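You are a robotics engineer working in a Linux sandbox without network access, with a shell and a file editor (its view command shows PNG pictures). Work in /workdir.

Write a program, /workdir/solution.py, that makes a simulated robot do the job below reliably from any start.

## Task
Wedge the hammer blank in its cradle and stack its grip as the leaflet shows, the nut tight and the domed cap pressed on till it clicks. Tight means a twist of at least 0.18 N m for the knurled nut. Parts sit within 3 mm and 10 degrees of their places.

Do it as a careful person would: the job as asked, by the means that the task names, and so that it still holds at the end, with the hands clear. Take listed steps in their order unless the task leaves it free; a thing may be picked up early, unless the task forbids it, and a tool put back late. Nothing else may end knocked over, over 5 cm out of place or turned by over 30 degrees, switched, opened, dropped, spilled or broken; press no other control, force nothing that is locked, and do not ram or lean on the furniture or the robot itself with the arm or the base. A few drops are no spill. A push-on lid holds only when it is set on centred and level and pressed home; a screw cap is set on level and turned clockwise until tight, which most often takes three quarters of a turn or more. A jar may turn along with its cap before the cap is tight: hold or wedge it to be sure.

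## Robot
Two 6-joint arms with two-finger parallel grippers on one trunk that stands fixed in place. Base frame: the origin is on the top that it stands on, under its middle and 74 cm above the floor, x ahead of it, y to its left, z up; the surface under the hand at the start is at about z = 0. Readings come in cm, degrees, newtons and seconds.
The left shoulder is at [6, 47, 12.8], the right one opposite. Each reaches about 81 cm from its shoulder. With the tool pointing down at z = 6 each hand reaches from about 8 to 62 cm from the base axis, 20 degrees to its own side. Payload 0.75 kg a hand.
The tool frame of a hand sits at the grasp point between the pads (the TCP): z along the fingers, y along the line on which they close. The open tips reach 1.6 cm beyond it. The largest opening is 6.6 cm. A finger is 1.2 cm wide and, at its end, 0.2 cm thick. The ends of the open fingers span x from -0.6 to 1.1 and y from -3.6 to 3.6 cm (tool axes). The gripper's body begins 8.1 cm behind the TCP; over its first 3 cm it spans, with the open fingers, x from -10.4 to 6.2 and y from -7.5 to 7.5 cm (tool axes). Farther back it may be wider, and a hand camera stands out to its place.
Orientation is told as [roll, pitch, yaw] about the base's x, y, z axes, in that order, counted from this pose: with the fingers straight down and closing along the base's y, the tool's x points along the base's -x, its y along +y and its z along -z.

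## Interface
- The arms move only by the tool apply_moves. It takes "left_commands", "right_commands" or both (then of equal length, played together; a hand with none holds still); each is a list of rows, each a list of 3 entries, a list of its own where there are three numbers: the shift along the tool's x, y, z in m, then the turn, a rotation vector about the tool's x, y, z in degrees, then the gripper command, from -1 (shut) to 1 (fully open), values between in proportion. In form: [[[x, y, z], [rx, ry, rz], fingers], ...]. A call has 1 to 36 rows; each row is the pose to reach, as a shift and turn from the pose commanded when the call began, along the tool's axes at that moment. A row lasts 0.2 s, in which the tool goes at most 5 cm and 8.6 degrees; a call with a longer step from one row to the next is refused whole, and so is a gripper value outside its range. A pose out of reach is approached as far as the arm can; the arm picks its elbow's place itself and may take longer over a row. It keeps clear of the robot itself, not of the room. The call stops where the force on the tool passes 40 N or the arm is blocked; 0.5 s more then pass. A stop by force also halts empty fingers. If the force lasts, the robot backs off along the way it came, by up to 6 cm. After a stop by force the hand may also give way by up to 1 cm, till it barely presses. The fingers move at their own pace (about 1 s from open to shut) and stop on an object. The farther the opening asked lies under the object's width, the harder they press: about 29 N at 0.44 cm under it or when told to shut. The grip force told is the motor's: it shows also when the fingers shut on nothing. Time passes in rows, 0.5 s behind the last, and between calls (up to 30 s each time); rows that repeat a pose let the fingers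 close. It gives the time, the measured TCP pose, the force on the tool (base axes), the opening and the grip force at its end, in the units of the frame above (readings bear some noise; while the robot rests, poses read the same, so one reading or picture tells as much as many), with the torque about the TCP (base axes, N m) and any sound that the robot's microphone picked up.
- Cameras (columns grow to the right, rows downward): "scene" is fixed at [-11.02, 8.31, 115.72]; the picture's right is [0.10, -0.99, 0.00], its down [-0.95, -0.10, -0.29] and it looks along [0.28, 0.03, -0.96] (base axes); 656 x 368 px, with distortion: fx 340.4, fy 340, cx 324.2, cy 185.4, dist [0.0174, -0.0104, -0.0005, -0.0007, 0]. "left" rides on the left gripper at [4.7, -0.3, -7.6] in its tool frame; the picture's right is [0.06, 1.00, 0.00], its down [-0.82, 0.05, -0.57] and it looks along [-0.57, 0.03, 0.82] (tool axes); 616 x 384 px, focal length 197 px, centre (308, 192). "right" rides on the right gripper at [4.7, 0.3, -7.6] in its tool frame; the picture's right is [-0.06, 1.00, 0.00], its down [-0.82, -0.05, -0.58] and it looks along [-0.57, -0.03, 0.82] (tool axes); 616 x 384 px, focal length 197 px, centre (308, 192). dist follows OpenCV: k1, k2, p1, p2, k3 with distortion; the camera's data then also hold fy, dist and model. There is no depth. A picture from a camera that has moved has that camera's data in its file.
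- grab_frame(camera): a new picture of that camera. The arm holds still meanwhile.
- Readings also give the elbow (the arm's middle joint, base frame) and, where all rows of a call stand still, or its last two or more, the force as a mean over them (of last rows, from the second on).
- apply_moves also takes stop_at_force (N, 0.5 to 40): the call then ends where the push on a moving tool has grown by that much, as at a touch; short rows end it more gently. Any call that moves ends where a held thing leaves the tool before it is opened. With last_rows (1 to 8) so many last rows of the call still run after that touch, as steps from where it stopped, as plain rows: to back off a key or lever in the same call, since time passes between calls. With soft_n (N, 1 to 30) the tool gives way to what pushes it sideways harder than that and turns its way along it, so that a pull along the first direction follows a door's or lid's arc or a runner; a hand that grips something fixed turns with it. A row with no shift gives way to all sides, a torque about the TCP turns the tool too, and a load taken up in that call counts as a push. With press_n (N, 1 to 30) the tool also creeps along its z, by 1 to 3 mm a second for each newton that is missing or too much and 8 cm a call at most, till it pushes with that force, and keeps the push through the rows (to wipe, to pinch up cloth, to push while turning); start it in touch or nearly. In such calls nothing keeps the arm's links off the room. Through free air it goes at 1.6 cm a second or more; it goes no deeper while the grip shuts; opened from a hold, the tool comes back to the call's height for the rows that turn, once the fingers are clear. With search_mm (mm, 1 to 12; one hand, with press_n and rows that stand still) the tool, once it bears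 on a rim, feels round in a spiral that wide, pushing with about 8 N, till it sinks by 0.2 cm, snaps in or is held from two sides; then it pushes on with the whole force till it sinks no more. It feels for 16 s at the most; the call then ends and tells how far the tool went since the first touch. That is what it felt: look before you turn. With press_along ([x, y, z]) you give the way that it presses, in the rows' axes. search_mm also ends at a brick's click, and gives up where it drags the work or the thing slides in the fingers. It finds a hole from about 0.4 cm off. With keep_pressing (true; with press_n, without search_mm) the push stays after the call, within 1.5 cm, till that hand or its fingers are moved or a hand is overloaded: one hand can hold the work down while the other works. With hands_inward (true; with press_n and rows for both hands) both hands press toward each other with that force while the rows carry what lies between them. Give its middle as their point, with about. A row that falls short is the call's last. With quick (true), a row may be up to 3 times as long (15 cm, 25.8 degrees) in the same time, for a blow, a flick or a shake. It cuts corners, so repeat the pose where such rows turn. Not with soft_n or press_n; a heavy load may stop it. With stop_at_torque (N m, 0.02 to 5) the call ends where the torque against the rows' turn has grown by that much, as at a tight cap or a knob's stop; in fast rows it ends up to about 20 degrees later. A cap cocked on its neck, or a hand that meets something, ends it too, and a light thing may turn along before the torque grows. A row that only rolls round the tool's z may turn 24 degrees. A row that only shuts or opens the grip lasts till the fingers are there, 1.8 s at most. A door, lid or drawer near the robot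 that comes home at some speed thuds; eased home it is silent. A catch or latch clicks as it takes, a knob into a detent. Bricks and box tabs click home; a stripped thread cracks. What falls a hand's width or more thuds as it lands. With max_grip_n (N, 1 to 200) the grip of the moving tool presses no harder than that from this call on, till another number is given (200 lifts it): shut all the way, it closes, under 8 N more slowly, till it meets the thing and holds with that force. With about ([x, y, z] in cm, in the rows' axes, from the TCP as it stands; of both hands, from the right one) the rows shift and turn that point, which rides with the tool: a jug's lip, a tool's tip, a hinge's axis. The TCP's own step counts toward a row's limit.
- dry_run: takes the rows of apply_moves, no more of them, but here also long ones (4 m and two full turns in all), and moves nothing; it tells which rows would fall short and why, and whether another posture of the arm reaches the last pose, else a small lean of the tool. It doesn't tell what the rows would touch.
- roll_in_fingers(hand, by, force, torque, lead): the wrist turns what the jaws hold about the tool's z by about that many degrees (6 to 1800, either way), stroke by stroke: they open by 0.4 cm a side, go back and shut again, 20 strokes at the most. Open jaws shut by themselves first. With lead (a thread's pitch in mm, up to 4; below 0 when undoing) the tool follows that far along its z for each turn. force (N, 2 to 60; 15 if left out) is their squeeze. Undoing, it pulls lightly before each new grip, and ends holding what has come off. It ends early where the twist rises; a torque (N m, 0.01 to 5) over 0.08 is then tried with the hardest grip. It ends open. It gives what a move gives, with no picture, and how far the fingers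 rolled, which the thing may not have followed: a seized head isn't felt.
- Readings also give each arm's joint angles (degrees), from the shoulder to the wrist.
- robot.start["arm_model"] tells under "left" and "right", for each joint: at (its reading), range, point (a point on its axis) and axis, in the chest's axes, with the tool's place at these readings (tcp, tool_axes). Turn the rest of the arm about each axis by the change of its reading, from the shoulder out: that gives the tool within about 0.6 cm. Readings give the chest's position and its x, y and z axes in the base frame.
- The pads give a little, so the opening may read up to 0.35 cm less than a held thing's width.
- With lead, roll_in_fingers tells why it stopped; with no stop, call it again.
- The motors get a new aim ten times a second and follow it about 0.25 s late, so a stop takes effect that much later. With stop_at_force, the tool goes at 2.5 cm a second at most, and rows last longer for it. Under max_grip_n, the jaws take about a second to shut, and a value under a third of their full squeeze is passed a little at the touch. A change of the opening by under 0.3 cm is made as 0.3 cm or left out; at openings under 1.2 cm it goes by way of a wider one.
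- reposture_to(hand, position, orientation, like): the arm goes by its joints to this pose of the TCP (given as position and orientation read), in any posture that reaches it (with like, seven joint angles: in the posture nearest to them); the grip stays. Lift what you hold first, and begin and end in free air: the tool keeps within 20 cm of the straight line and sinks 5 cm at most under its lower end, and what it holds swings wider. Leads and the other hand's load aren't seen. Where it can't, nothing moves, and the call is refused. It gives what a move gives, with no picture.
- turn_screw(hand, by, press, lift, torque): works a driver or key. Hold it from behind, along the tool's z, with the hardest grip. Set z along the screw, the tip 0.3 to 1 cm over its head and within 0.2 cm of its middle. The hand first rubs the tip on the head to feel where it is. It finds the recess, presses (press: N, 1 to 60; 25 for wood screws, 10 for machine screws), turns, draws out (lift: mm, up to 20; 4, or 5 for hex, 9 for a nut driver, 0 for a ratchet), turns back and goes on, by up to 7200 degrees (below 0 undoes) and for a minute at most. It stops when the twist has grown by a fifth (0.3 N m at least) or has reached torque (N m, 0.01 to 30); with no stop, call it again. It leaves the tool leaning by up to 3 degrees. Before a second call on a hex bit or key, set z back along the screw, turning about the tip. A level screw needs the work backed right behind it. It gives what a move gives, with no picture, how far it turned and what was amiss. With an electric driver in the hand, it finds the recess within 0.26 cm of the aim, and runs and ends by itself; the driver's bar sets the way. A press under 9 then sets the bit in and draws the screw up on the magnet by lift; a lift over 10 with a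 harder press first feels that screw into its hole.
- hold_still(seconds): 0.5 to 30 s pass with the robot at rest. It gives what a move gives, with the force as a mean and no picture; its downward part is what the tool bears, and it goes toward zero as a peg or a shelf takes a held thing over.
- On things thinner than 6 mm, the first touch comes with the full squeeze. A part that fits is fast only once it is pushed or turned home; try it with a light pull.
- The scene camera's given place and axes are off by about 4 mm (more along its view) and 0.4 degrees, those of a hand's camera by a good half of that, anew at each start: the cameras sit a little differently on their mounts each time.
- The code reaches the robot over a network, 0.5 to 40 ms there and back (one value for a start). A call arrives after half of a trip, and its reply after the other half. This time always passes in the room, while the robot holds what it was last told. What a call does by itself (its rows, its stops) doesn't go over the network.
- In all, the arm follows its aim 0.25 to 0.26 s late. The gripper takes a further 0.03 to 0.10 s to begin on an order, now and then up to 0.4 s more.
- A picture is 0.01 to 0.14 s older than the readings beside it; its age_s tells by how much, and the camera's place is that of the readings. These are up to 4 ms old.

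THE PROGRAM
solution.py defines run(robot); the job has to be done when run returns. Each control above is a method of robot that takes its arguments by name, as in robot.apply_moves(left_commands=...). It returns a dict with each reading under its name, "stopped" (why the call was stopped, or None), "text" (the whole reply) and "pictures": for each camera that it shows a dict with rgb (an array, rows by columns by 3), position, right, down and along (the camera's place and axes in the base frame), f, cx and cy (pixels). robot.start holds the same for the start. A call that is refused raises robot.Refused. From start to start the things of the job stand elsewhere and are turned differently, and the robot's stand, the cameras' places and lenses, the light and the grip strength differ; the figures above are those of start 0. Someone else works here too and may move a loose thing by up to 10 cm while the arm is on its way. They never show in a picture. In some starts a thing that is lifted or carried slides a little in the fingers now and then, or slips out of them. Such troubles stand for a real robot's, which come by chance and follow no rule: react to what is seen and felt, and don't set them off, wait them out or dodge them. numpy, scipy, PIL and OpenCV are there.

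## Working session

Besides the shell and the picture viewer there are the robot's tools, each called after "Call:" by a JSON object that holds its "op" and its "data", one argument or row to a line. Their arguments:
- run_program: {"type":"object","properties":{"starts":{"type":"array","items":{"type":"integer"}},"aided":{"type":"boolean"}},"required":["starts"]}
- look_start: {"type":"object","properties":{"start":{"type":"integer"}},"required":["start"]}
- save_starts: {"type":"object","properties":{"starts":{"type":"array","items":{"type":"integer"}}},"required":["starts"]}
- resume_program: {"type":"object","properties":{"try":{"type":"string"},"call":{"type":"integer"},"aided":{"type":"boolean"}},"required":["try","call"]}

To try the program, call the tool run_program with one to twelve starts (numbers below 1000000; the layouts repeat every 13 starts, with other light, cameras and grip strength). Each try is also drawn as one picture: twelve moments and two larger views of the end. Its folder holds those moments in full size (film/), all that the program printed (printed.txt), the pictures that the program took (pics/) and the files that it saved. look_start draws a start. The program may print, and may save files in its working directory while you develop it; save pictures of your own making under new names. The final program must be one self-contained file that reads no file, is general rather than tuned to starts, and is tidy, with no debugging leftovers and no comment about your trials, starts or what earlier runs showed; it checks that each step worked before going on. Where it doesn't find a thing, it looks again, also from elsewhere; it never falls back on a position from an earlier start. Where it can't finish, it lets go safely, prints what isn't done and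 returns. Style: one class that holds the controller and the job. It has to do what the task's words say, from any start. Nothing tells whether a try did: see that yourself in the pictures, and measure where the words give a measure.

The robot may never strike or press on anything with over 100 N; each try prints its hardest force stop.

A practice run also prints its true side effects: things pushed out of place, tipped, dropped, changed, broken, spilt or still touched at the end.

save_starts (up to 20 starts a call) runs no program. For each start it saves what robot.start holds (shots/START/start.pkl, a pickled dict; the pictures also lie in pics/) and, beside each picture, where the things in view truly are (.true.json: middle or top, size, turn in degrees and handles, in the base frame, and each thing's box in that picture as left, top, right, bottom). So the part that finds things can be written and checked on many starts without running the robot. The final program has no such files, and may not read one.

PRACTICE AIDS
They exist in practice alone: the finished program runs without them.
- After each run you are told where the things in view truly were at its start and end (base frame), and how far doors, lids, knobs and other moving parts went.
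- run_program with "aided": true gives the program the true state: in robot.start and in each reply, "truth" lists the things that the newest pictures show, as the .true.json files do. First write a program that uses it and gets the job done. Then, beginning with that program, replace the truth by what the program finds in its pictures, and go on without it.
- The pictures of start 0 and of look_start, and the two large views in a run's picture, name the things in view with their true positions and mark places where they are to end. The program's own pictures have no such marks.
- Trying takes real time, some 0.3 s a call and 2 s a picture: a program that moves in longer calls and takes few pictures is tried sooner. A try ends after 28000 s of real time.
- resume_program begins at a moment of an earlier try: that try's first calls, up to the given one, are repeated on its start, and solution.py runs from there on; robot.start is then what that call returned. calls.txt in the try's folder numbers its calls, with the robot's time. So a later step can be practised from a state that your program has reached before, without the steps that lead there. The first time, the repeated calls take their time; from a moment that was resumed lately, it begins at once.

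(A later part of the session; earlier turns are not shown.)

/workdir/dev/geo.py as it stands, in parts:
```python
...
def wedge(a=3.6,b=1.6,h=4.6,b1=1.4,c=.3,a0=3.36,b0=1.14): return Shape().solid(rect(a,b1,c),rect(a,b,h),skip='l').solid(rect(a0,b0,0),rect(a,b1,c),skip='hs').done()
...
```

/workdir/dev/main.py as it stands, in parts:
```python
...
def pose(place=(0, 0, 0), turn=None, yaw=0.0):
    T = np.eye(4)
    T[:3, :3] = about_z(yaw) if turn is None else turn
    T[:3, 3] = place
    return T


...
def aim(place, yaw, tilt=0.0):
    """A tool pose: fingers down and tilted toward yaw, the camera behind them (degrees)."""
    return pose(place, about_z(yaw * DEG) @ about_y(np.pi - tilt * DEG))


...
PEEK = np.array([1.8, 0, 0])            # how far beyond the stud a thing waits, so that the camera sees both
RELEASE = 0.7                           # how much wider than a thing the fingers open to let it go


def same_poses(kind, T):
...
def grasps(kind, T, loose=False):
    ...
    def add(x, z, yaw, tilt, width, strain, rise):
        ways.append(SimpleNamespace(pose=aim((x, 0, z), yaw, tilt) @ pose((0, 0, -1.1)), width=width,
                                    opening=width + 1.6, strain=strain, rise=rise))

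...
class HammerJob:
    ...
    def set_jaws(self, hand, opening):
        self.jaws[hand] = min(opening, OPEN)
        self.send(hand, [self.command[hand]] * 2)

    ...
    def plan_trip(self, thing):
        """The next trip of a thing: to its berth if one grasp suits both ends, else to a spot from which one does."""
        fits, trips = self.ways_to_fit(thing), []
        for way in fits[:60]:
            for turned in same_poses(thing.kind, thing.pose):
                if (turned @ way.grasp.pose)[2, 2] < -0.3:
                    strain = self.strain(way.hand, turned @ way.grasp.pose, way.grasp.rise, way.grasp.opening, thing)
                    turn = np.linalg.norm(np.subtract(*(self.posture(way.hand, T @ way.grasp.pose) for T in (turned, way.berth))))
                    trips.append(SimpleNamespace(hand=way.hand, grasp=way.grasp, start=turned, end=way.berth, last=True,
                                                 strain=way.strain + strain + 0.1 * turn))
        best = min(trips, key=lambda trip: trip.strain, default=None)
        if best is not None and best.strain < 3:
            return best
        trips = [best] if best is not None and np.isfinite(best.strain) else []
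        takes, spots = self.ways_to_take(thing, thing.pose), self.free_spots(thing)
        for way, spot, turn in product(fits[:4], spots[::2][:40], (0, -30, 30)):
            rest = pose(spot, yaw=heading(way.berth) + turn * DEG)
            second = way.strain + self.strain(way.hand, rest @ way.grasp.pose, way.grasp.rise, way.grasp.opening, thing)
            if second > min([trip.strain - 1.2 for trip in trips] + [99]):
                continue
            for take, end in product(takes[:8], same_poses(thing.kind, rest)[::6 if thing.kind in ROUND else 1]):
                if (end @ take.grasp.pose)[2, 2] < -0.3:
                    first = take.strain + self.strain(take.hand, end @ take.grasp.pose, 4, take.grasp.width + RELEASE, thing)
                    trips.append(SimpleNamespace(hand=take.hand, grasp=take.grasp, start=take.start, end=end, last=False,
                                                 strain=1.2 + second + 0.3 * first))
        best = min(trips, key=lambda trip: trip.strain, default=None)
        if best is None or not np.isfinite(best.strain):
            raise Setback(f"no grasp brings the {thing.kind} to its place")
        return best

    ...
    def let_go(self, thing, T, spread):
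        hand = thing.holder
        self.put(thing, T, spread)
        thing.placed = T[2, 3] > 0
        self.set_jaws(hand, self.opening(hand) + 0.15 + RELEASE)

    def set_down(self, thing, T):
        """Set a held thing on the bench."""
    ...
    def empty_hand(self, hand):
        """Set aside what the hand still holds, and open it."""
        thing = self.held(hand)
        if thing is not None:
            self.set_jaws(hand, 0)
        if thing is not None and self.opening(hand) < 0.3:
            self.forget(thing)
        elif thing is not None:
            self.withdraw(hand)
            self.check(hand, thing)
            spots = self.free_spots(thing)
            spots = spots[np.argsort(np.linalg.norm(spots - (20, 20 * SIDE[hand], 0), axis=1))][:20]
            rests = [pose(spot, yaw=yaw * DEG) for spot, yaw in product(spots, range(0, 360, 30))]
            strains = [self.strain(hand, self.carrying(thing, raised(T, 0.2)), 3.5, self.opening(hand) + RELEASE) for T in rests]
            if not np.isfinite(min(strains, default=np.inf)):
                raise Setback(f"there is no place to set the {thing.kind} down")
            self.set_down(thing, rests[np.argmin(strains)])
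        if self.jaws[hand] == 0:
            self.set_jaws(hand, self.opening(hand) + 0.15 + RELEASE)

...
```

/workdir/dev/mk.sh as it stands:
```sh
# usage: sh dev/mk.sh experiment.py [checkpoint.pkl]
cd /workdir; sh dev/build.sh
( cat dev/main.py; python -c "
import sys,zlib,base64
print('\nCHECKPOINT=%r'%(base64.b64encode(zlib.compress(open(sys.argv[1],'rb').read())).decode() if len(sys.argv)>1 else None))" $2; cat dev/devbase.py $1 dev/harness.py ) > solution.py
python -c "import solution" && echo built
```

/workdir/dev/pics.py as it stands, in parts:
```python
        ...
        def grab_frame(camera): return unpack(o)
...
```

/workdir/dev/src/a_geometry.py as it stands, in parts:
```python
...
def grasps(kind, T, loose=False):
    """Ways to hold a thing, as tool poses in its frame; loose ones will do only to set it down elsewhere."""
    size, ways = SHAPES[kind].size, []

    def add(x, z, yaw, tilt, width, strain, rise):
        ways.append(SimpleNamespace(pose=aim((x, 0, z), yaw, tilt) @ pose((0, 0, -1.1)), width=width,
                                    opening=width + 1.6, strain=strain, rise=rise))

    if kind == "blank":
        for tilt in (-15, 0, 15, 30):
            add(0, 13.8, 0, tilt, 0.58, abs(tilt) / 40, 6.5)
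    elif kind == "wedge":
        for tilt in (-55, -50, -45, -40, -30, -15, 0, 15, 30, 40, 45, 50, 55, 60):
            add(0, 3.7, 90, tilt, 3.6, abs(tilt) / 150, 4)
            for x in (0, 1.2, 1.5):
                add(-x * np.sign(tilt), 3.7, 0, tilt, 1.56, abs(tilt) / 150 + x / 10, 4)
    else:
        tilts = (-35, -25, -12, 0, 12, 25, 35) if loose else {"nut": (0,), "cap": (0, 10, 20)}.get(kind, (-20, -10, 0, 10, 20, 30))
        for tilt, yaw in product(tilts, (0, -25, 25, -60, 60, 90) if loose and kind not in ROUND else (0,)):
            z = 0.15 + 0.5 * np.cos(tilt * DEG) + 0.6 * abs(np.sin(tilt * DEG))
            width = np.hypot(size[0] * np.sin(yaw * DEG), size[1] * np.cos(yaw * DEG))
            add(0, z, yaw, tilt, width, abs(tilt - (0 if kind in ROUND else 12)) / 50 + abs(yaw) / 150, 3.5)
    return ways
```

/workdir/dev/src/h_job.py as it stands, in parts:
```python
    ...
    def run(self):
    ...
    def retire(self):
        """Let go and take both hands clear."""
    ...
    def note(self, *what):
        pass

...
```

```bash
cd /workdir && cat dev/src/h_job.py dev/devbase.py dev/harness.py tmp/t42.py tmp/t12.py
```

```text
    # ------------------------------------------------------------ fitting the parts

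    def check_pair(self, thing, base):
        """Look how a held thing and its counterpart stand to each other."""
        self.loosen(base, doubt(0.04, 0.04, 0.02, 0.1, 0.1, 0.3) if base.kind == "blank" else lying(0.05, 0.1))
        self.loosen(thing, doubt(0.1, 0.03, 0.1, 0.5, 1.5, 1))
        if not self.check(thing.holder, thing, base)[1]:
            raise Setback(f"the {thing.kind} or the {base.kind} is not as expected")

    def enter(self, thing, base, mouth, slack, rub):
        """Lower a held thing past the mouth of its counterpart, rubbing it round lightly where it bears on the rim."""
        hand = thing.holder

        def tool_at(*place):
            return self.carrying(thing, base.pose @ mouth @ pose(place))

        def reached():
            return offset(base.pose @ mouth, self.where(thing))[:3]

        for _ in range(8):
            self.slide(hand, tool_at(0, 0, 0.4))
            self.check_pair(thing, base)
            self.settle(hand, tool_at(0, 0, 0.3), (*slack, 0.2), thing.pose[:3, 3], tries=3)
            self.note("ready", reached())
            self.slide(hand, tool_at(0, 0, -0.55), stride=0.3, free=False)
            x, y, z = reached()
            self.note("down", reached())
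            if z > -0.3:
                shares = np.linspace(0, 1, 22)
                angles = np.arctan2(-y, -x) + 4 * np.pi * shares
                circle = np.c_[np.cos(angles), np.sin(angles)] * rub * np.minimum(1, 4 * np.minimum(shares + 0.1, 1 - shares))[:, None]
                self.drive(hand, [self.posture(hand, tool_at(a - 0.7 * x, b, -0.5 - 0.15 * share))
                                  for (a, b), share in zip(circle, shares)], False)
                self.note("rubbed", reached())
            if reached()[2] < -0.3:
                return
        raise Setback(f"the {thing.kind} does not go onto the {base.kind}")

    def lower(self, thing, T):
        """Lower a held thing toward a pose, and tell how far above it it stays."""
        self.slide(thing.holder, self.carrying(thing, T), stride=0.7, free=False)
        self.note("lowered", self.where(thing)[2, 3] - T[2, 3])
        return self.where(thing)[2, 3] - T[2, 3]

    def fit_blank(self, blank, berth):
        """One corner of the head dips into the pocket and slides against its walls; then the blank is set upright."""
        hand, cradle = blank.holder, self.the("cradle")
        turn = pose(yaw=heading(inverse(cradle.pose) @ berth))
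        end = np.sign(turn[0, 0])
        corner = np.array([4.25 * end, -1.3, 0])

        def tool_at(x, y, z, roll, pitch):
            lean = nudge(doubt(x * end, y, RIM_Z + z, roll, pitch * end, 0))
            return self.carrying(blank, cradle.pose @ pose(corner) @ lean @ pose(-corner) @ turn)

        self.travel(hand, tool_at(-0.25, 0.25, 1.3, 8, 3.5))
        for _ in range(5):
            self.check_pair(blank, cradle)
            self.settle(hand, tool_at(-0.25, 0.25, 0.3, 8, 3.5), 0.15, apply(blank.pose @ inverse(turn), corner), tries=4)
            self.slide(hand, tool_at(-0.25, 0.25, -0.28, 8, 3.5), tool_at(0.2, -0.2, -0.3, 8, 3.5),
                       tool_at(0.22, -0.25, -0.55, 4, 3), tool_at(0.25, -0.22, -1.2, 1, 2), stride=0.25, free=False)
            self.check_pair(blank, cradle)
            self.note("blank in", offset(cradle.pose @ turn, self.where(blank)) * [1, 1, 1, 57, 57, 57])
            if self.where(blank)[2, 3] < RIM_Z - 0.5:
                break
            self.slide(hand, tool_at(0, 0, 0.3, 1, 1), tool_at(-0.25, 0.25, 1.3, 8, 3.5), stride=0.5)
        else:
            raise Setback("the head does not go into the pocket")
        seat = self.seat("blank") @ turn
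        if self.lower(blank, raised(seat, -0.3)) > 1:
            raise Setback("the head sticks in the pocket")
        self.let_go(blank, seat, doubt(0.07, 0.07, 0.02, 0.1, 0.1, 0.4))
        self.slide(hand, raised(self.tool(hand), 6.5), stride=1.5)

    def fit_wedge(self, wedge, berth):
        """Push the wedge down its notch to the floor."""
        hand, cradle = wedge.holder, self.the("cradle")
        mouth = pose((0, NOTCH_Y, RIM_Z), yaw=heading(inverse(cradle.pose) @ berth))
        self.travel(hand, self.carrying(wedge, raised(cradle.pose @ mouth, 1.5)))
        self.enter(wedge, cradle, mouth, (0.1, 0.1), (0.25, 0.25))
        seat = raised(cradle.pose @ mouth, FLOOR_Z - RIM_Z)
        if self.lower(wedge, raised(seat, -1.2)) > 1.5:
            raise Setback("the wedge sticks in its notch")
        self.slide(hand, self.tool(hand), free=False)
        self.let_go(wedge, seat, doubt(0.07, 0.07, 0.1, 1, 1, 1))
        self.slide(hand, self.tool(hand) @ pose((0, 0, -3.5)))

    def over_stud(self, thing, berth, slack, rub):
        """Slip a held thing over the tip of the stud, and tell its seat on the stack."""
        hand, blank = thing.holder, self.the("blank")
        turn = pose(yaw=heading(inverse(blank.pose) @ berth))
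        mouth = raised(turn, STUD_Z)
        self.travel(hand, self.carrying(thing, raised(blank.pose @ mouth @ pose(PEEK), 1.5)))
        self.check_pair(thing, blank)
        lowest = raised(blank.pose @ turn, max(stack_height(self.stack), DROP_Z) + 0.3)
        if self.room(hand, self.posture(hand, self.carrying(thing, lowest)), self.opening(hand))[0] < -0.3:
            raise Setback(f"the {thing.kind} has slid too far in the fingers")
        self.enter(thing, blank, mouth, slack, rub)
        return self.seat(thing.kind) @ turn

    def fit_ring(self, ring, berth):
        hand = ring.holder
        seat = self.over_stud(ring, berth, (0.2, 0.08), (0.1, 0.42))
        goal = raised(seat, max(0.1, DROP_Z - stack_height(self.stack)))
        left = self.lower(ring, goal)
        for extra in (0.5, 1.1):
            if left > 0.25:
                left = self.lower(ring, raised(goal, -extra)) - extra
        if left > np.clip(TANG_Z + FLOOR_Z - goal[2, 3] - 0.5, 0.4, 1.5):
            raise Setback(f"the {ring.kind} sticks on the tang")
        self.let_go(ring, seat, doubt(0.07, 0.05, 0.1, 1, 1, 3))
        self.slide(hand, raised(self.tool(hand), STUD_Z + FLOOR_Z + 1.8 - self.tool(hand)[2, 3]), stride=2)

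    def fit_nut(self, nut, berth):
        """Set the nut on its thread and start it."""
        hand = nut.holder
        seat = self.over_stud(nut, berth, (0.08, 0.08), (0.28, 0.38))
        if self.lower(nut, raised(seat, THREAD - 0.35)) > 0.9:
            raise Setback("the nut sticks on the stud")
        self.roll(hand, min(self.joints(hand)[5] / DEG + 120, STROKE), stop_at_torque=0.12)
        self.let_go(nut, raised(seat, THREAD), doubt(0.04, 0.04, 0.1, 0.5, 0.5, 1))

    def fit_cap(self, cap, berth):
        """Set the cap on the stud and push, a little harder each time, till it clicks."""
        hand = cap.holder
        seat = self.over_stud(cap, berth, (0.07, 0.07), (0.28, 0.38))
        for depth in (0.6, 1.3, 1.8, 2.3):
            self.lower(cap, raised(seat, -depth))
            if self.clicked:
                break
        self.slide(hand, self.tool(hand), free=False)
        self.let_go(cap, raised(seat, 0.2), doubt(0.05, 0.05, 0.15, 1, 1, 1))
        self.slide(hand, raised(self.tool(hand), 3))

    # ------------------------------------------------------------ making the parts fast

    def come_over(self, thing):
        """Bring a hand over a placed thing, unless one is there already, and tell which."""
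        hand = min(HANDS, key=lambda hand: np.linalg.norm(self.tool(hand)[:3, 3] - thing.pose[:3, 3]))
        if np.linalg.norm(self.tool(hand)[:2, 3] - thing.pose[:2, 3]) < 8:
            return hand
        ways = self.ways_to_fit(thing)
        if not ways:
            raise Setback(f"no hand reaches the {thing.kind}")
        way = ways[0]
        T = way.berth @ way.grasp.pose
        self.make_way(way.hand)
        self.jaws[way.hand] = way.grasp.width + RELEASE
        self.travel(way.hand, raised(T, 3.5 if thing.kind == "wedge" else STUD_Z + FLOOR_Z + 3 - T[2, 3]))
        return way.hand

    def grip_nut(self, hand, nut, angle):
        """Turn the open hand back to an angle, take the nut about its axis and tell how far it still has to run."""
        self.roll(hand, angle)
        self.loosen(self.the("blank"), doubt(0.04, 0.04, 0.02, 0.1, 0.1, 0.3))
        self.loosen(nut, doubt(0.04, 0.04, 0.1, 0.1, 0.1, 1))
        if not self.check(hand, nut)[1]:
            raise Setback("the nut is not on the stud")
        seat = self.seat("nut")
        height = np.clip(nut.pose[2, 3] - seat[2, 3], 0, THREAD)
        self.settle(hand, aim((*nut.pose[:2, 3], seat[2, 3] + height + 1.72), heading(self.tool(hand)) / DEG + 180),
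                    (0.1, 0.12, 0.12), tries=3)
        self.set_jaws(hand, 0)
        if abs(self.opening(hand) - 2.55) > 0.25:
            raise Setback("the fingers did not close on the nut")
        return height

    def tighten(self, hand, nut):
        """Run the nut down in long strokes; then tighten it in short ones, so that it cannot roll out of the pads."""
        for _ in range(16):
            height = self.grip_nut(hand, nut, -STROKE)
            free = self.roll(hand, STROKE, stop_at_torque=0.1)
            self.note("stroke", height, free, self.reply[hand + "_moment"][2], self.joints(hand)[5] / DEG, self.true("nut"))
            nut.pose = raised(nut.pose, -PITCH * STROKE / 180 * free)
            self.set_jaws(hand, 3.5)
            if not free and height < 0.3:
                break
        else:
            raise Setback("the nut does not run down")
        stops = 0
        for twist in (0.23, 0.23, 0.23, 0.23, 0.21, 0.21, 0.2, 0.2):
            self.grip_nut(hand, nut, -20)
            stops += not self.roll(hand, 20, 8, stop_at_torque=twist)
            self.note("twist", twist, stops, self.joints(hand)[5] / DEG, self.true("nut"))
            self.set_jaws(hand, 3.5)
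            if stops == 2:
                break
        self.slide(hand, raised(self.tool(hand), 3.5))
        if not stops:
            raise Setback("the nut does not get tight")

    def press(self, hand, cap):
        """Press the cap home with the shut fingertips."""
        def tips_at(height):
            return aim(raised(cap.pose, SHAPES["cap"].size[2] + 1.6 + height)[:3, 3], heading(self.tool(hand)) / DEG + 180)

        self.slide(hand, tips_at(1.5))
        self.confirm(hand, cap)
        self.set_jaws(hand, 0)
        self.settle(hand, tips_at(0.4), (0.1, 0.08, 0.2))
        for depth in (1.5, 2.3, 3):
            self.slide(hand, tips_at(-depth), stride=0.5, free=False)
            if self.clicked:
                break
        self.slide(hand, tips_at(0), tips_at(1.5), free=False)
        self.set_jaws(hand, 3.5)
        if not self.clicked:
            raise Setback("the cap does not click")

    def confirm(self, hand, thing):
        """See that a placed thing sits where it belongs."""
        found = self.check(hand, thing)[1]
        miss = offset(self.seat(thing.kind), thing.pose)[:3]
        self.note("confirm", thing.kind, found, miss, self.true(thing.kind))
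        if not found or np.linalg.norm(miss) > 0.6:
            raise Setback(f"the {thing.kind} is not in its place")

    # ------------------------------------------------------------ the whole job

    def bring(self, thing):
        """Carry a part to its place, by way of the bench where no one grasp suits both ends."""
        for _ in range(4):
            trip = self.plan_trip(thing)
            self.note("trip", thing.kind, trip.hand, trip.last, trip.strain)
            try:
                self.take(thing, trip)
                if trip.last:
                    return getattr(self, "fit_ring" if thing.kind in GRIP else "fit_" + thing.kind)(thing, trip.end)
                self.set_down(thing, trip.end)
            except Setback:
                self.tried += [(trip.hand, self.posture(trip.hand, T @ trip.grasp.pose)) for T in (trip.start, trip.end)]
                raise
        raise Setback(f"the {thing.kind} gets no nearer to its place")

    def step(self):
        """Fit the next part, make it fast and see that it sits."""
        kind, base = self.todo[0], self.the("blank")
        thing = max((thing for thing in self.things if thing.kind == kind), default=None,
                    key=lambda thing: (thing.placed, -np.linalg.norm(thing.pose[:3, 3] - self.seat(kind)[:3, 3])))
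        if thing is None:
            raise Setback(f"the {kind} was not found")
        if not thing.placed:
            self.bring(thing)
        hand = self.come_over(thing)
        if kind == "nut":
            self.tighten(hand, thing)
        elif kind == "cap" and not self.clicked:
            self.press(hand, thing)
        self.confirm(hand, thing)
        if kind in RINGS:
            self.stack += (kind,)
            base.model = blank(self.stack)
            self.forget(thing)
        self.todo.pop(0)
        self.tried = []

    def run(self):
        setbacks, surveyed = 0, False
        while self.todo and setbacks < PATIENCE:
            try:
                if not surveyed:
                    for hand in HANDS:
                        self.empty_hand(hand)
                    self.survey()
                self.step()
                setbacks, surveyed = 0, True
            except Setback as setback:
                print(f"Setback: {setback}.")
                self.note("SETBACK", setback)
                setbacks, surveyed = setbacks + 1, False
        self.retire()
        print("Not done: fitting " + ", ".join(self.todo) + "." if self.todo else "The hammer is done.")

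    def retire(self):
        """Let go and take both hands clear."""
        for hand in HANDS:
            try:
                self.empty_hand(hand)
                self.withdraw(hand)
                self.travel(hand, HOME[hand])
            except Setback as setback:
                print(f"The {hand} hand stays where it is: {setback}.")

    def note(self, *what):
        pass

    def note_found(self):
        pass


import pickle, base64, zlib, copy
np.set_printoptions(precision=2,suppress=True,linewidth=200)
NAME={'forged hammer blank':'blank','oak wedge':'wedge','brass guard':'guard','horn spacer':'horn','fiber spacer':'fiber','leather washer':'leather','bone ring':'bone','steel pommel':'pommel','knurled nut':'nut','domed cap':'cap','leaflet':'leaflet','grip chart':'chart'}
def truth_pose(t):
    k=NAME[t['name']]; c=np.array(t['centre'],float); y=t['yaw']*DEG
    if k in CARDS: return pose((c[0],c[1],0),yaw=y+np.pi/2)@pose((-9.65,0,0))
    return pose((c[0],c[1],0),yaw=y)
class DevBase(HammerJob):
    base_call=0
    def ncall(s): return len(s.robot.log)-1+s.base_call
    def note(s,*w):
        with open('notes.txt','a') as f: print(s.ncall(),'%.0fs'%s.reply['time'],*[('%.2f'%x if isinstance(x,float) else x) for x in w],file=f)
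    def note_fit(s,v,t,f):
        s.note('  fit',t.kind,*(('none',) if f is None else (float(f.match),f.count,'%.0f'%f.surprise,f.moved[:3],f.moved[3:]/DEG)))
    def state(s):
        return dict(errors=copy.deepcopy(s.errors),things=[(t.kind,t.pose.copy(),t.holder,t.placed) for t in s.things],stack=s.stack,command=dict(s.command),lead=copy.deepcopy(s.lead),mount=s.mount)
    def checkpoint(s,name):
        d={k:v for k,v in s.__dict__.items() if k not in('robot','reply','views','close_views')}; d['close_views']=[]; d['things']=[dict(t.__dict__,model=None) for t in s.things]; d['base_call']=s.ncall()
        pickle.dump(d,open(f'cp_{name}_{s.ncall()}.pkl','wb')); s.note('CHECKPOINT',name)
    def restore(s,blob):
        s.__dict__.update(pickle.loads(zlib.decompress(base64.b64decode(blob)))); D=s.things; s.things=[]
        for d in D:
            t=Thing(d['kind'],d['pose']); t.__dict__.update(d,model=blank(s.stack) if t.kind=='blank' else t.model); s.things.append(t)
    def __init__(s,robot):
        if CHECKPOINT: s.robot=robot; s.reply=robot.start; s.restore(CHECKPOINT)
        else: super().__init__(robot)
    def truths(s):
        T={}
        for n,kw,o,ex in s.robot.log:
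            for t in o.get('truth') or []: T[(t['name'],tuple(np.round(t['centre'])))]=t
        return list(T.values())
    def note_found(s):
        s.note('FOUND',' '.join('%s%s(%.1f,%.1f)'%(t.kind,'*'*int(t.placed),*t.pose[:2,3]) for t in s.things), 'MISSING', len(s.todo)-sum(t.kind in s.todo for t in s.things))
    def step(s):
        s.checkpoint('%02d%s'%(15-len(s.todo),s.todo[0])); super().step()
    def true(s,kind):
        o=next(o for n,kw,o,ex in s.robot.log[::-1] if n=='grab_frame')
        return [(t['centre'],t.get('yaw'),t['size']) for t in o.get('truth') or [] if NAME.get(t['name'])==kind]
    def extra(s):
        return [l for l in s.reply['text'].split('\n') if not l.startswith(('left_','right_','chest','time','truth','left joints','right joints'))]


# ---- development harness (not part of the final program) ----
import pickle as _pk, traceback as _tb, time as _tm
class _Rec:
    def __init__(s, robot):
        s._r = robot; s.start = robot.start; s.Refused = robot.Refused; s.log = [('start', {}, s._pack(robot.start), {})]; s.job = None
    def _pack(s, o):
        d = dict(o)
        d['pictures'] = {c: dict(p, rgb=cv2.imencode('.png', p['rgb'])[1]) for c, p in o.get('pictures', {}).items()}
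        return d
    def __getattr__(s, name):
        def call(**kw):
            extra = s.job.state() if s.job is not None and hasattr(s.job, 'state') else {}
            try:
                o = getattr(s._r, name)(**kw)
            except s.Refused as e:
                s.log.append((name, kw, {'refused': str(e)}, extra)); print('REFUSED', name, e); raise
            s.log.append((name, kw, s._pack(o), extra))
            return o
        return call
def run(robot):
    rec = _Rec(robot); t = _tm.time()
    try:
        rec.job = Dev(rec); rec.job.main()
    except Exception:
        open('notes.txt','a').write('CRASH '+_tb.format_exc()); print('CRASH',_tb.format_exc().split('\n')[-2])
    finally:
        print('calls', len(rec.log) - 1, 'real', round(_tm.time() - t), 'cpu', round(_tm.process_time()))
        _pk.dump(rec.log, open('log.pkl', 'wb'))
import sys;sys.path.insert(0,'dev')
from offline import *
for s in map(int,sys.argv[1:]):
    j=layout(s)
    for h in HANDS: setpose(j,h,HOME[h])
    b=j.the('blank'); b.pose=j.seat('blank'); b.placed=True; w=j.the('wedge')
    print(s,'cradle',j.the('cradle').pose[:2,3],[(c.kind,c.pose[:2,3],round(heading(c.pose)/DEG)) for c in j.things if c.kind in CARDS])
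    res=[]
    for h,berth in product(HANDS,j.berths(w)[0]):
        for g in grasps('wedge',berth):
            P=np.array([j.posture(h,raised(berth@g.pose,z)) for z in np.linspace(0,3.5,4)]); sl=joint_slack(P).min()/DEG
            if sl<0: continue
            r=j.room(h,P,g.width+RELEASE,ignore=w,alone=True)
            if r.min()>-1.2:
                lim=[t.kind for t in j.things if t is not w and j.room(h,P,g.width+RELEASE,ignore=w,alone=True).min()<(lambda T:(j.things.remove(t),j.room(h,P,g.width+RELEASE,ignore=w,alone=True).min(),j.things.append(t))[1])(0)-1e-6] if 0 else []
                for t in list(j.things):
                    if t is w: continue
                    j.things.remove(t); r2=j.room(h,P,g.width+RELEASE,ignore=w,alone=True); j.things.append(t)
                    if r2.min()>r.min()+1e-6: lim.append(t.kind)
                res.append((r.min(),h[0],round(heading(berth)/DEG),'w%.1f'%g.width,'x%.1f'%apply(g.pose,(0,0,1.1))[0],round(np.degrees(np.arccos(-g.pose[2,2]))),(berth@g.pose)[:2,2],'slack %.0f'%sl,r,lim))
    for r in sorted(res,key=lambda r:-r[0])[:7]: print('   ',*r[1:])
import sys;sys.path.insert(0,'dev')
from offline import *
for s in map(int,sys.argv[1:]):
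    j=layout(s); t0=time.time(); out=[]
    for h in HANDS: setpose(j,h,HOME[h])
    for k in ('blank',)+SMALL_PARTS:
        th=next((t for t in j.things if t.kind==k and not t.placed),None)
        if th is None: out.append(k+'?'); continue
        txt=k[:3]
        for _ in range(3):
            try: tr=j.plan_trip(th)
            except Setback as e: txt+=' FAIL(%d fits,%d takes)'%(len(j.ways_to_fit(th)),len(j.ways_to_take(th,th.pose))); th.pose=j.berths(th)[0][0]; break
            txt+=' %s%d/%.1f'%(tr.hand[0].upper(),tilt(tr.grasp),tr.strain); th.pose=tr.end
            if k=='wedge' and tr.last: txt+=' w%.1f '%tr.grasp.width+str((j.posture(tr.hand,tr.end@tr.grasp.pose)/DEG).round())
            if tr.last: break
        if k not in('blank','wedge'): th.pose=j.seat(k)
        th.placed=True; out.append(txt)
        if k in RINGS: j.stack+=(k,); j.the('blank').model=blank(j.stack); j.forget(th)
    print(s,'%.0fs'%(time.time()-t0),' | '.join(out),flush=True)
```

```bash
cd /workdir && python tmp/t42.py 6 10 9 3; cat dev/offline.py
```

```text
6 cradle [18.4 -3.2] [('leaflet', array([32.8, 11.8]), -6), ('chart', array([ 35.2, -24.3]), -13)]
    r 90 w1.6 x-1.5 60 [0.   0.87] slack 15 [0.03 0.   0.15 0.43] ['blank']
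    l -90 w1.6 x-1.5 60 [ 0.   -0.87] slack 14 [0.03 0.   0.15 0.43] ['blank']
    l 90 w1.6 x1.5 55 [-0.   -0.82] slack 9 [ 0.01 -0.03  0.17  0.41] ['blank']
    l 90 w1.6 x1.5 45 [-0.   -0.71] slack 5 [-0.   -0.03  0.13  0.37] ['blank']
    r -90 w1.6 x1.5 50 [-0.    0.77] slack 10 [-0.   -0.03  0.16  0.38] ['blank']
    r -90 w1.6 x1.5 45 [-0.    0.71] slack 7 [-0.   -0.03  0.13  0.37] ['blank']
    l 90 w1.6 x1.5 50 [-0.   -0.77] slack 6 [-0.   -0.03  0.16  0.38] ['blank']
10 cradle [18.8 -2.6] [('leaflet', array([30.4, 13.4]), 1), ('chart', array([ 30.9, -21.4]), -3)]
    r 90 w1.6 x-1.5 60 [0.   0.87] slack 16 [0.03 0.   0.15 0.43] ['blank']
    l -90 w1.6 x-1.5 60 [ 0.   -0.87] slack 15 [0.03 0.   0.15 0.43] ['blank']
    r -90 w1.6 x1.5 50 [-0.    0.77] slack 10 [-0.   -0.03  0.16  0.38] ['blank']
    l 90 w1.6 x1.5 45 [-0.   -0.71] slack 6 [-0.   -0.03  0.13  0.37] ['blank']
    r -90 w1.6 x1.5 55 [-0.    0.82] slack 14 [ 0.01 -0.03  0.17  0.41] ['blank']
    r -90 w1.6 x1.5 45 [-0.    0.71] slack 8 [-0.   -0.03  0.13  0.37] ['blank']
    l 90 w1.6 x1.5 50 [-0.   -0.77] slack 7 [-0.   -0.03  0.16  0.38] ['blank']
9 cradle [18.4  7.8] [('leaflet', array([42. , 19.7]), -1), ('chart', array([ 41.7, -15.7]), 3)]
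    l -90 w3.6 x0.0 40 [-0.64  0.  ] slack 27 [0.76 1.1  1.01 1.27] ['cradle']
    l -90 w3.6 x0.0 45 [-0.71 -0.  ] slack 23 [0.75 1.1  1.   1.3 ] ['cradle']
    l 90 w3.6 x0.0 55 [-0.82  0.  ] slack 17 [0.75 1.09 0.99 1.36] ['cradle']
    l -90 w3.6 x0.0 55 [-0.82  0.  ] slack 17 [0.75 1.09 0.99 1.36] ['cradle']
    l -90 w3.6 x0.0 50 [-0.77 -0.  ] slack 20 [0.75 1.09 1.   1.33] ['cradle']
    l 90 w3.6 x0.0 50 [-0.77  0.  ] slack 20 [0.75 1.09 1.   1.33] ['cradle']
    l 90 w3.6 x0.0 55 [ 0.82 -0.  ] slack 41 [0.29 0.27 0.32 0.35] ['blank']
3 cradle [18.6 -2.4] [('leaflet', array([40.6, 11. ]), -1), ('chart', array([ 33. , -30.6]), 24)]
    l -90 w3.6 x0.0 40 [-0.64  0.  ] slack 13 [0.76 1.1  1.01 1.27] ['cradle']
    r -90 w3.6 x0.0 40 [-0.64  0.  ] slack 22 [0.76 1.1  1.01 1.27] ['cradle']
    l -90 w3.6 x0.0 45 [-0.71 -0.  ] slack 10 [0.75 1.1  1.   1.3 ] ['cradle']
    r -90 w3.6 x0.0 45 [-0.71 -0.  ] slack 19 [0.75 1.1  1.   1.3 ] ['cradle']
    r 90 w3.6 x0.0 55 [-0.82  0.  ] slack 13 [0.75 1.09 0.99 0.97] ['cradle']
    l -90 w3.6 x0.0 55 [-0.82  0.  ] slack 4 [0.75 1.09 0.99 1.36] ['cradle']
    l 90 w3.6 x0.0 55 [-0.82  0.  ] slack 4 [0.75 1.09 0.99 1.36] ['cradle']
import sys;sys.path.insert(0,'/workdir/dev')
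from viz import *
import pickle,json,glob,time
PX={0:((70,86),(281,87),(303,106),(401,130),(234,176)),1:((132,81),(342,78),(380,116),(480,109),(283,183)),2:((82,103),(293,95),(340,114),(439,128),(267,181)),3:((112,71),(328,73),(383,130),(473,90),(287,176)),4:((78,93),(288,89),(333,91),(428,65),(268,170)),5:((120,62),(330,97),(354,107),(448,139),(288,178)),6:((112,100),(320,122),(348,88),(445,110),(291,177)),7:((122,68),(333,85),(393,97),(487,63),(291,173)),8:((105,101),(315,106),(347,129),(447,126),(264,201)),9:((70,64),(283,66),(303,69),(404,64),(236,177)),10:((103,124),(313,122),(332,118),(432,123),(288,175)),11:((72,83),(284,62),(302,76),(403,65),(256,177)),12:((124,71),(336,73),(363,100),(460,120),(283,172))}
def truth_pose(t):
    k=NAME[t['name']]; c=np.array(t['centre'],float); y=t['yaw']*DEG
    if k in CARDS: return pose((c[0],c[1],0),yaw=y+np.pi/2)@pose((-9.65,0,0))
    return pose((c[0],c[1],0),yaw=y)
def layout(s,cls=HammerJob):
    class R: start=pickle.load(open(f'/workdir/shots/{s}/start.pkl','rb'))
    j=cls(R); P=[55-np.array(p[::-1])/5 for p in PX[s%13]]
    for k,a,b in (('leaflet',P[0],P[1]),('chart',P[2],P[3])):
        d=a-b; j.add_thing(k,pose((*(a+b)/2,0),yaw=np.arctan2(d[1],d[0])-np.pi/2),lying(.1,1))
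    j.add_thing('cradle',pose((P[4][0]-1.2,P[4][1],0),yaw=-np.pi/2),lying(.1,1))
    T={}
    for f in glob.glob(f'/workdir/shots/{s}/pics/*.true.json'):
        for t in json.load(open(f))['things']: T[(t['name'],tuple(t['centre']))]=t
    for t in T.values():
        if NAME.get(t['name']) not in (None,)+CARDS: j.add_thing(NAME[t['name']],truth_pose(t),lying(.1,1))
    return j
def setpose(j,h,T):
    j.reply=dict(j.reply); j.reply[h+'_position']=T[:3,3]; j.reply[h+'_orientation']=Rotation.from_matrix(T[:3,:3]@about_y(np.pi).T).as_euler('xyz',degrees=True)
def tilt(g): z=g.pose[:3,2]; x=g.pose[:3,0]; return round(np.degrees(np.arctan2(-x[2],-z[2])))
```

```bash
cd /workdir && grep -n RELEASE dev/src/*.py | cut -c1-170 && python - <<'E'
import re
def sub(f,a,b,n=1):
    p='dev/src/'+f; s=open(p).read(); assert s.count(a)>=1,(f,a); s=s.replace(a,b); open(p,'w').write(s)
sub('a_geometry.py','''RELEASE = 0.7                           # how much wider than a thing the fingers open to let it go

''','''

def release(kind):
    """How much wider than a thing the fingers open to let it go; there is little room beside the wedge."""
    return 0.4 if kind == "wedge" else 0.7

''')
sub('a_geometry.py','''        ways.append(SimpleNamespace(pose=aim((x, 0, z), yaw, tilt) @ pose((0, 0, -1.1)), width=width,
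                                    opening=width + 1.6, strain=strain, rise=rise))''','''        ways.append(SimpleNamespace(pose=aim((x, 0, z), yaw, tilt) @ pose((0, 0, -1.1)), width=width,
                                    opening=width + 1.6, release=width + release(kind), strain=strain, rise=rise))''')
sub('f_plan.py','take.grasp.width + RELEASE','take.grasp.release')
sub('f_plan.py','grasp.width + RELEASE','grasp.release')
sub('h_job.py','way.grasp.width + RELEASE','way.grasp.release')
sub('g_handle.py','''        self.set_jaws(hand, self.opening(hand) + 0.15 + RELEASE)

    def set_down''','''        self.set_jaws(hand, self.opening(hand) + 0.15 + release(thing.kind))

    def set_down''')
sub('g_handle.py','self.opening(hand) + RELEASE) for T in rests','self.opening(hand) + 0.7) for T in rests')
sub('g_handle.py','self.set_jaws(hand, self.opening(hand) + 0.15 + RELEASE)','self.set_jaws(hand, self.opening(hand) + 0.85)')
E
sh dev/build.sh; grep -n RELEASE dev/main.py; sed -i 's/g.width+RELEASE/g.release/g' tmp/t42.py; python tmp/t42.py 6 10; (python tmp/t12.py 6 0 1 2 3 4 5 > tmp/o1.txt & python tmp/t12.py 10 7 8 9 11 12 > tmp/o2.txt; wait); cat tmp/o1.txt tmp/o2.txt
```

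```text
dev/src/a_geometry.py:317:RELEASE = 0.7                           # how much wider than a thing the fingers open to let it go
dev/src/f_plan.py:43:                strain = self.strain(hand, berth @ grasp.pose, rise, grasp.width + RELEASE, thing)
dev/src/f_plan.py:82:                    first = take.strain + self.strain(take.hand, end @ take.grasp.pose, 4, take.grasp.width + RELEASE, thing)
dev/src/g_handle.py:63:        self.set_jaws(hand, self.opening(hand) + 0.15 + RELEASE)
dev/src/g_handle.py:88:            strains = [self.strain(hand, self.carrying(thing, raised(T, 0.2)), 3.5, self.opening(hand) + RELEASE) for T in rests]
dev/src/g_handle.py:93:            self.set_jaws(hand, self.opening(hand) + 0.15 + RELEASE)
dev/src/h_job.py:148:        self.jaws[way.hand] = way.grasp.width + RELEASE
6 cradle [18.4 -3.2] [('leaflet', array([32.8, 11.8]), -6), ('chart', array([ 35.2, -24.3]), -13)]
    l -90 w1.6 x-1.5 60 [ 0.   -0.87] slack 14 [0.13 0.09 0.23 0.57] ['blank']
    r 90 w1.6 x-1.5 60 [0.   0.87] slack 15 [0.13 0.09 0.23 0.57] ['blank']
    r 90 w1.6 x-1.5 55 [0.   0.82] slack 14 [0.11 0.07 0.21 0.55] ['blank']
    l 90 w1.6 x1.5 55 [-0.   -0.82] slack 9 [0.12 0.07 0.22 0.55] ['blank']
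    r -90 w1.6 x1.5 55 [-0.    0.82] slack 14 [0.12 0.07 0.21 0.55] ['blank']
    l -90 w1.6 x-1.5 55 [ 0.   -0.82] slack 9 [0.11 0.07 0.22 0.55] ['blank']
    r 90 w1.6 x-1.5 50 [0.   0.77] slack 10 [0.11 0.05 0.22 0.53] ['blank']
10 cradle [18.8 -2.6] [('leaflet', array([30.4, 13.4]), 1), ('chart', array([ 30.9, -21.4]), -3)]
    r 90 w1.6 x-1.5 60 [0.   0.87] slack 16 [0.13 0.09 0.23 0.57] ['blank']
    l -90 w1.6 x-1.5 60 [ 0.   -0.87] slack 15 [0.13 0.09 0.23 0.57] ['blank']
    l -90 w1.6 x-1.5 55 [ 0.   -0.82] slack 10 [0.11 0.07 0.21 0.55] ['blank']
    r 90 w1.6 x-1.5 55 [0.   0.82] slack 14 [0.11 0.07 0.22 0.55] ['blank']
    r -90 w1.6 x1.5 55 [-0.    0.82] slack 14 [0.12 0.07 0.21 0.55] ['blank']
    r -90 w1.6 x1.5 50 [-0.    0.77] slack 10 [0.12 0.05 0.22 0.53] ['blank']
    r 90 w1.6 x-1.5 50 [0.   0.77] slack 10 [0.11 0.05 0.22 0.53] ['blank']
6 19s bla L0/0.1 | wed R-40/2.0 w1.6 [ 63.   9. 125.  62.  19.  98.] | gua R30/2.0 | hor L12/1.9 L10/0.6 | fib R0/0.8 | lea L10/1.0 | lea R10/0.8 | bon L10/0.7 | lea R-20/2.2 | lea L10/0.7 | fib L-25/2.1 L10/0.7 | hor R10/0.7 | pom L10/0.8 | nut? | cap R0/0.8
0 9s bla L0/0.1 | wed L0/1.7 L-40/0.6 w3.6 [-54.  33.  84. -31.  89. -46.] | gua R20/1.0 | hor L10/0.6 | fib R20/0.9 | lea L30/1.4 | lea R20/1.0 | bon L10/0.8 | lea R20/1.1 | lea L10/0.7 | fib L20/1.5 | hor R20/1.3 | pom L10/0.7 | nut L0/0.8 | cap R20/1.3
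1 28s bla L0/0.1 | wed R-50/1.7 w3.6 [57. 47. 63. 41. 99. 53.] | gua R-20/2.4 | hor R10/0.7 | fib R20/1.1 | lea L10/0.6 | lea R0/1.0 | bon L10/0.9 | lea R10/0.9 | lea L20/0.8 | fib L20/1.4 | hor R-20/2.4 | pom L10/0.9 | nut R0/0.8 | cap R-12/2.1 R0/0.8
2 11s bla L0/0.1 | wed R-40/1.2 w3.6 [61. 49. 55. 34. 97. 59.] | gua R30/2.0 | hor L20/1.1 | fib R10/0.6 | lea L10/0.7 | lea R10/0.7 | bon L-20/2.3 | lea R10/0.9 | lea L10/0.6 | fib L0/1.0 | hor R10/0.7 | pom L-20/2.2 | nut L0/0.9 | cap R0/0.9
3 22s bla L0/0.2 | wed R0/1.8 R-40/0.7 w3.6 [58. 42. 68. 33. 94. 53.] | gua R20/0.8 | hor L10/0.7 | fib R0/0.8 | lea L10/1.1 | lea R10/0.7 | bon L10/0.8 | lea R-35/2.2 R10/0.7 | lea L10/0.6 | fib L-35/2.2 L10/0.7 | hor R10/0.7 | pom L10/0.6 | nut R0/0.8 | cap R0/0.8
4 7s bla L0/0.1 | wed L45/1.3 w3.6 [-56.  48.  59. -36. 100. 127.] | gua R-20/2.6 | hor L10/0.7 | fib R10/0.6 | lea L10/0.8 | lea R10/0.8 | bon L-20/1.9 | lea R30/1.6 | lea L20/0.8 | fib L-20/2.1 | hor R10/0.6 | pom L10/0.9 | nut R0/1.0 | cap R0/1.0
5 9s bla L0/0.1 | wed R-40/0.7 w3.6 [58. 42. 69. 33. 93. 52.] | gua R20/1.5 | hor L10/1.6 | fib R0/0.9 | lea L10/0.7 | lea R20/0.7 | bon L10/0.7 | lea R-20/2.6 | lea L20/0.9 | fib L-20/2.6 | hor R10/1.0 | pom L10/1.7 | nut R0/0.8 | cap R0/0.8
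10 13s bla L0/0.4 | wed R0/2.4 R60/1.2 w1.6 [  59.   14.  134.  129.   35. -152.] | gua R25/2.1 R10/0.6 | hor R10/0.6 | fib R20/1.0 | lea L20/1.0 | lea R10/0.6 | bon L10/0.8 | lea R20/1.1 | lea L10/0.8 | fib L10/0.9 | hor R-20/2.0 | pom L10/0.9 | nut R0/0.8 | cap R0/1.1
7 8s bla L0/0.2 | wed R55/1.4 w1.6 [  59.   12.  133.  119.   29. -141.] | gua R-20/2.0 | hor L10/0.8 | fib R10/0.6 | lea L10/0.8 | lea R0/0.9 | bone? | lea R20/1.0 | lea L10/0.6 | fiber? | hor R-20/2.0 | pom L10/0.7 | nut R0/0.8 | cap R0/0.8
8 21s bla L0/0.2 | wed R-40/0.8 w3.6 [65. 46. 61. 36. 92. 60.] | gua R-35/2.2 L10/0.6 | hor L20/1.0 | fib L10/0.7 | lea L-25/1.9 L10/0.6 | lea R10/0.6 | bon L10/0.8 | lea R10/1.0 | lea L10/0.8 | fib L20/2.2 | hor R20/1.0 | pom L-10/2.7 | nut R0/0.9 | cap R0/1.0
9 11s bla L0/0.1 | wed R60/1.5 w1.6 [  67.   25.  114.  129.   25. -143.] | gua R-20/2.9 | hor L10/0.6 | fib R20/0.8 | lea L20/1.3 | lea L10/0.7 | bon L30/2.1 | lea R20/1.6 | lea L10/0.6 | fib L-25/2.3 L10/0.7 | hor R30/1.3 | pom L10/0.6 | nut L0/0.8 | cap R20/1.2
11 19s bla L0/0.2 | wed L-55/1.4 w1.6 [ -59.   10.  135. -121.   29.  -37.] | gua R10/0.8 | hor L20/0.7 | fib R10/0.7 | lea L10/0.6 | lea R10/0.7 | bon L10/0.7 | lea R10/0.8 | lea L20/1.0 | fib L-25/2.2 L10/0.7 | hor R10/1.3 | pom L10/0.8 | nut R0/2.0 L0/0.8 | cap R10/1.1
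12 16s bla L0/0.1 | wed R-45/1.2 w3.6 [56. 47. 61. 36. 99. 53.] | gua R30/1.1 | hor R10/0.8 | fib R10/0.6 | lea L10/1.2 | lea R10/0.6 | bon L10/0.8 | lea R20/1.9 | lea L20/0.9 | fib L10/1.0 | hor R-25/2.1 R10/0.7 | pom L-20/2.1 | nut R0/0.8 | cap R0/0.8
```

```bash
cd /workdir && sed -i 's|add(-x \* np.sign(tilt), 3.7, 0, tilt, 1.56, abs(tilt) / 150 + x / 10, 4)|add(-x * np.sign(tilt), 3.7, 0, tilt, 1.56, 0.6 + abs(tilt) / 150 + x / 10, 4)|' dev/src/a_geometry.py && grep -n "1.56" dev/src/a_geometry.py && cat > dev/e19.py <<'E'
class Dev(DevBase):
    def step(s):
        if s.todo[0]=='horn': raise SystemError('enough')
        super().step()
    def main(s):
        try: s.run()
        except SystemError: pass
        s.retire(); s.note('END',s.todo); s.robot.grab_frame(camera='scene')
E
sh dev/mk.sh dev/e19.py
```

```text
344:                add(-x * np.sign(tilt), 3.7, 0, tilt, 1.56, 0.6 + abs(tilt) / 150 + x / 10, 4)
built
```

Call:
{"op": "run_program", "data": {
  "starts": [45,49],
  "aided": true
}}

```text
start 45: the program ran to its end; ended at 584 s after 252 calls; force stops 0; side effects: none; picture: runs/027_start45/film.png
truly, at the start (base frame, cm): forged hammer blank middle [25.6, 14.0, 9.4], turned -68.0 degrees; oak wedge middle [16.4, -20.3, 2.3], turned -130.0 degrees; brass guard middle [2.7, -33.5, 0.4], turned -121.0 degrees; horn spacer middle [7.7, 4.5, 0.5], turned -52.0 degrees; fiber spacer middle [6.5, -20.8, 0.4], turned -124.0 degrees; leather washer middle [20.2, 33.2, 0.6], turned -92.0 degrees; leather washer middle [14.4, -14.1, 0.6], turned -35.0 degrees; bone ring middle [1.1, 19.2, 0.6], turned -65.0 degrees; leather washer middle [8.8, -30.6, 0.6], turned -81.0 degrees; leather washer middle [16.0, 17.6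, 0.6], turned -130.0 degrees; fiber spacer middle [7.6, 33.8, 0.4], turned -94.0 degrees; horn spacer middle [20.5, -26.1, 0.5], turned -79.0 degrees; steel pommel middle [15.9, 26.1, 0.5], turned -115.0 degrees; knurled nut middle [6.6, -8.6, 0.6], turned -86.0 degrees; domed cap middle [29.3, -21.1, 0.8], turned -109.0 degrees; leaflet middle [42.5, 11.2, 13.3], turned -96.0 degrees
truly, at the end (base frame, cm): forged hammer blank middle [18.0, -2.0, 10.2], turned 90.0 degrees; oak wedge middle [20.1, -2.0, 3.1], turned -90.0 degrees; brass guard middle [18.0, -2.1, 6.7], turned 90.0 degrees; horn spacer middle [7.7, 4.5, 0.5], turned -52.0 degrees; fiber spacer middle [6.5, -20.8, 0.4], turned -124.0 degrees; leather washer middle [20.2, 33.2, 0.6], turned -92.0 degrees; leather washer middle [14.4, -14.1, 0.6], turned -35.0 degrees; bone ring middle [1.1, 19.2, 0.6], turned -65.0 degrees; leather washer middle [8.8, -30.6, 0.6], turned -81.0 degrees; leather washer middle [16.0, 17.6, 0.6], turned -130.0 degrees; fiber spacer middle [7.6, 33.8, 0.4], turned -94.0 degrees; horn spacer middle [20.5, -26.1, 0.5], turned -79.0 degrees; steel pommel middle [15.9, 26.1, 0.5], turned -115.0 degrees; knurled nut middle [6.6, -8.6, 0.6], turned -86.0 degrees; domed cap middle [29.3, -21.1, 0.8], turned -109.0 degrees; grip chart middle [44.4, -25.3, 13.3], turned -102.0 degrees
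Setback: the blank is not where it was.
Setback: the blank is not where it was.
Setback: the blank or the cradle is not as expected.
Setback: the blank or the cradle is not as expected.
calls 252 real 653 cpu 101

start 49: the program ran to its end; ended at 251 s after 122 calls; force stops 0; side effects: none; picture: runs/027_start49/film.png
truly, at the start (base frame, cm): forged hammer blank middle [24.4, 27.1, 9.4], turned -100.0 degrees; oak wedge middle [21.5, -14.3, 2.3], turned -120.0 degrees; brass guard middle [-0.9, -35.3, 0.4], turned -134.0 degrees; horn spacer middle [12.1, 10.1, 0.5], turned -104.0 degrees; fiber spacer middle [25.8, -21.8, 0.4], turned -63.0 degrees; leather washer middle [15.6, 30.6, 0.6], turned -119.0 degrees; leather washer middle [1.7, -15.6, 0.6], turned -71.0 degrees; bone ring middle [-2.4, 13.8, 0.6], turned -104.0 degrees; leather washer middle [21.4, -37.6, 0.6], turned -94.0 degrees; leather washer middle [19.0, 11.1, 0.6], turned -97.0 degrees; fiber spacer middle [8.7, 20.3, 0.4], turned -51.0 degrees; horn spacer middle [8.5, -26.9, 0.5], turned -88.0 degrees; steel pommel middle [17.3, 23.6, 0.5], turned -82.0 degrees; knurled nut middle [19.8, -23.9, 0.6], turned -86.0 degrees; domed cap middle [25.8, -27.0, 0.8], turned -61.0 degrees; mug middle [49.0, -49.5, 4.8], turned -99.0 degrees
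truly, at the end (base frame, cm): forged hammer blank middle [18.1, -1.9, 10.2], turned -90.0 degrees; oak wedge middle [20.2, -1.9, 3.1], turned 90.0 degrees; brass guard middle [18.0, -1.9, 6.7], turned -90.0 degrees; horn spacer middle [12.1, 10.1, 0.5], turned -104.0 degrees; fiber spacer middle [25.8, -21.8, 0.4], turned -63.0 degrees; leather washer middle [15.6, 30.6, 0.6], turned -119.0 degrees; leather washer middle [1.7, -15.6, 0.6], turned -71.0 degrees; bone ring middle [-2.4, 13.8, 0.6], turned -104.0 degrees; leather washer middle [21.4, -37.6, 0.6], turned -94.0 degrees; leather washer middle [19.0, 11.1, 0.6], turned -97.0 degrees; fiber spacer middle [8.7, 20.3, 0.4], turned -51.0 degrees; horn spacer middle [8.5, -26.9, 0.5], turned -88.0 degrees; steel pommel middle [17.3, 23.6, 0.5], turned -82.0 degrees; knurled nut middle [19.8, -23.9, 0.6], turned -86.0 degrees; domed cap middle [25.8, -27.0, 0.8], turned -61.0 degrees; grip chart middle [39.6, -21.7, 13.3], turned -93.0 degrees
calls 122 real 276 cpu 34
```

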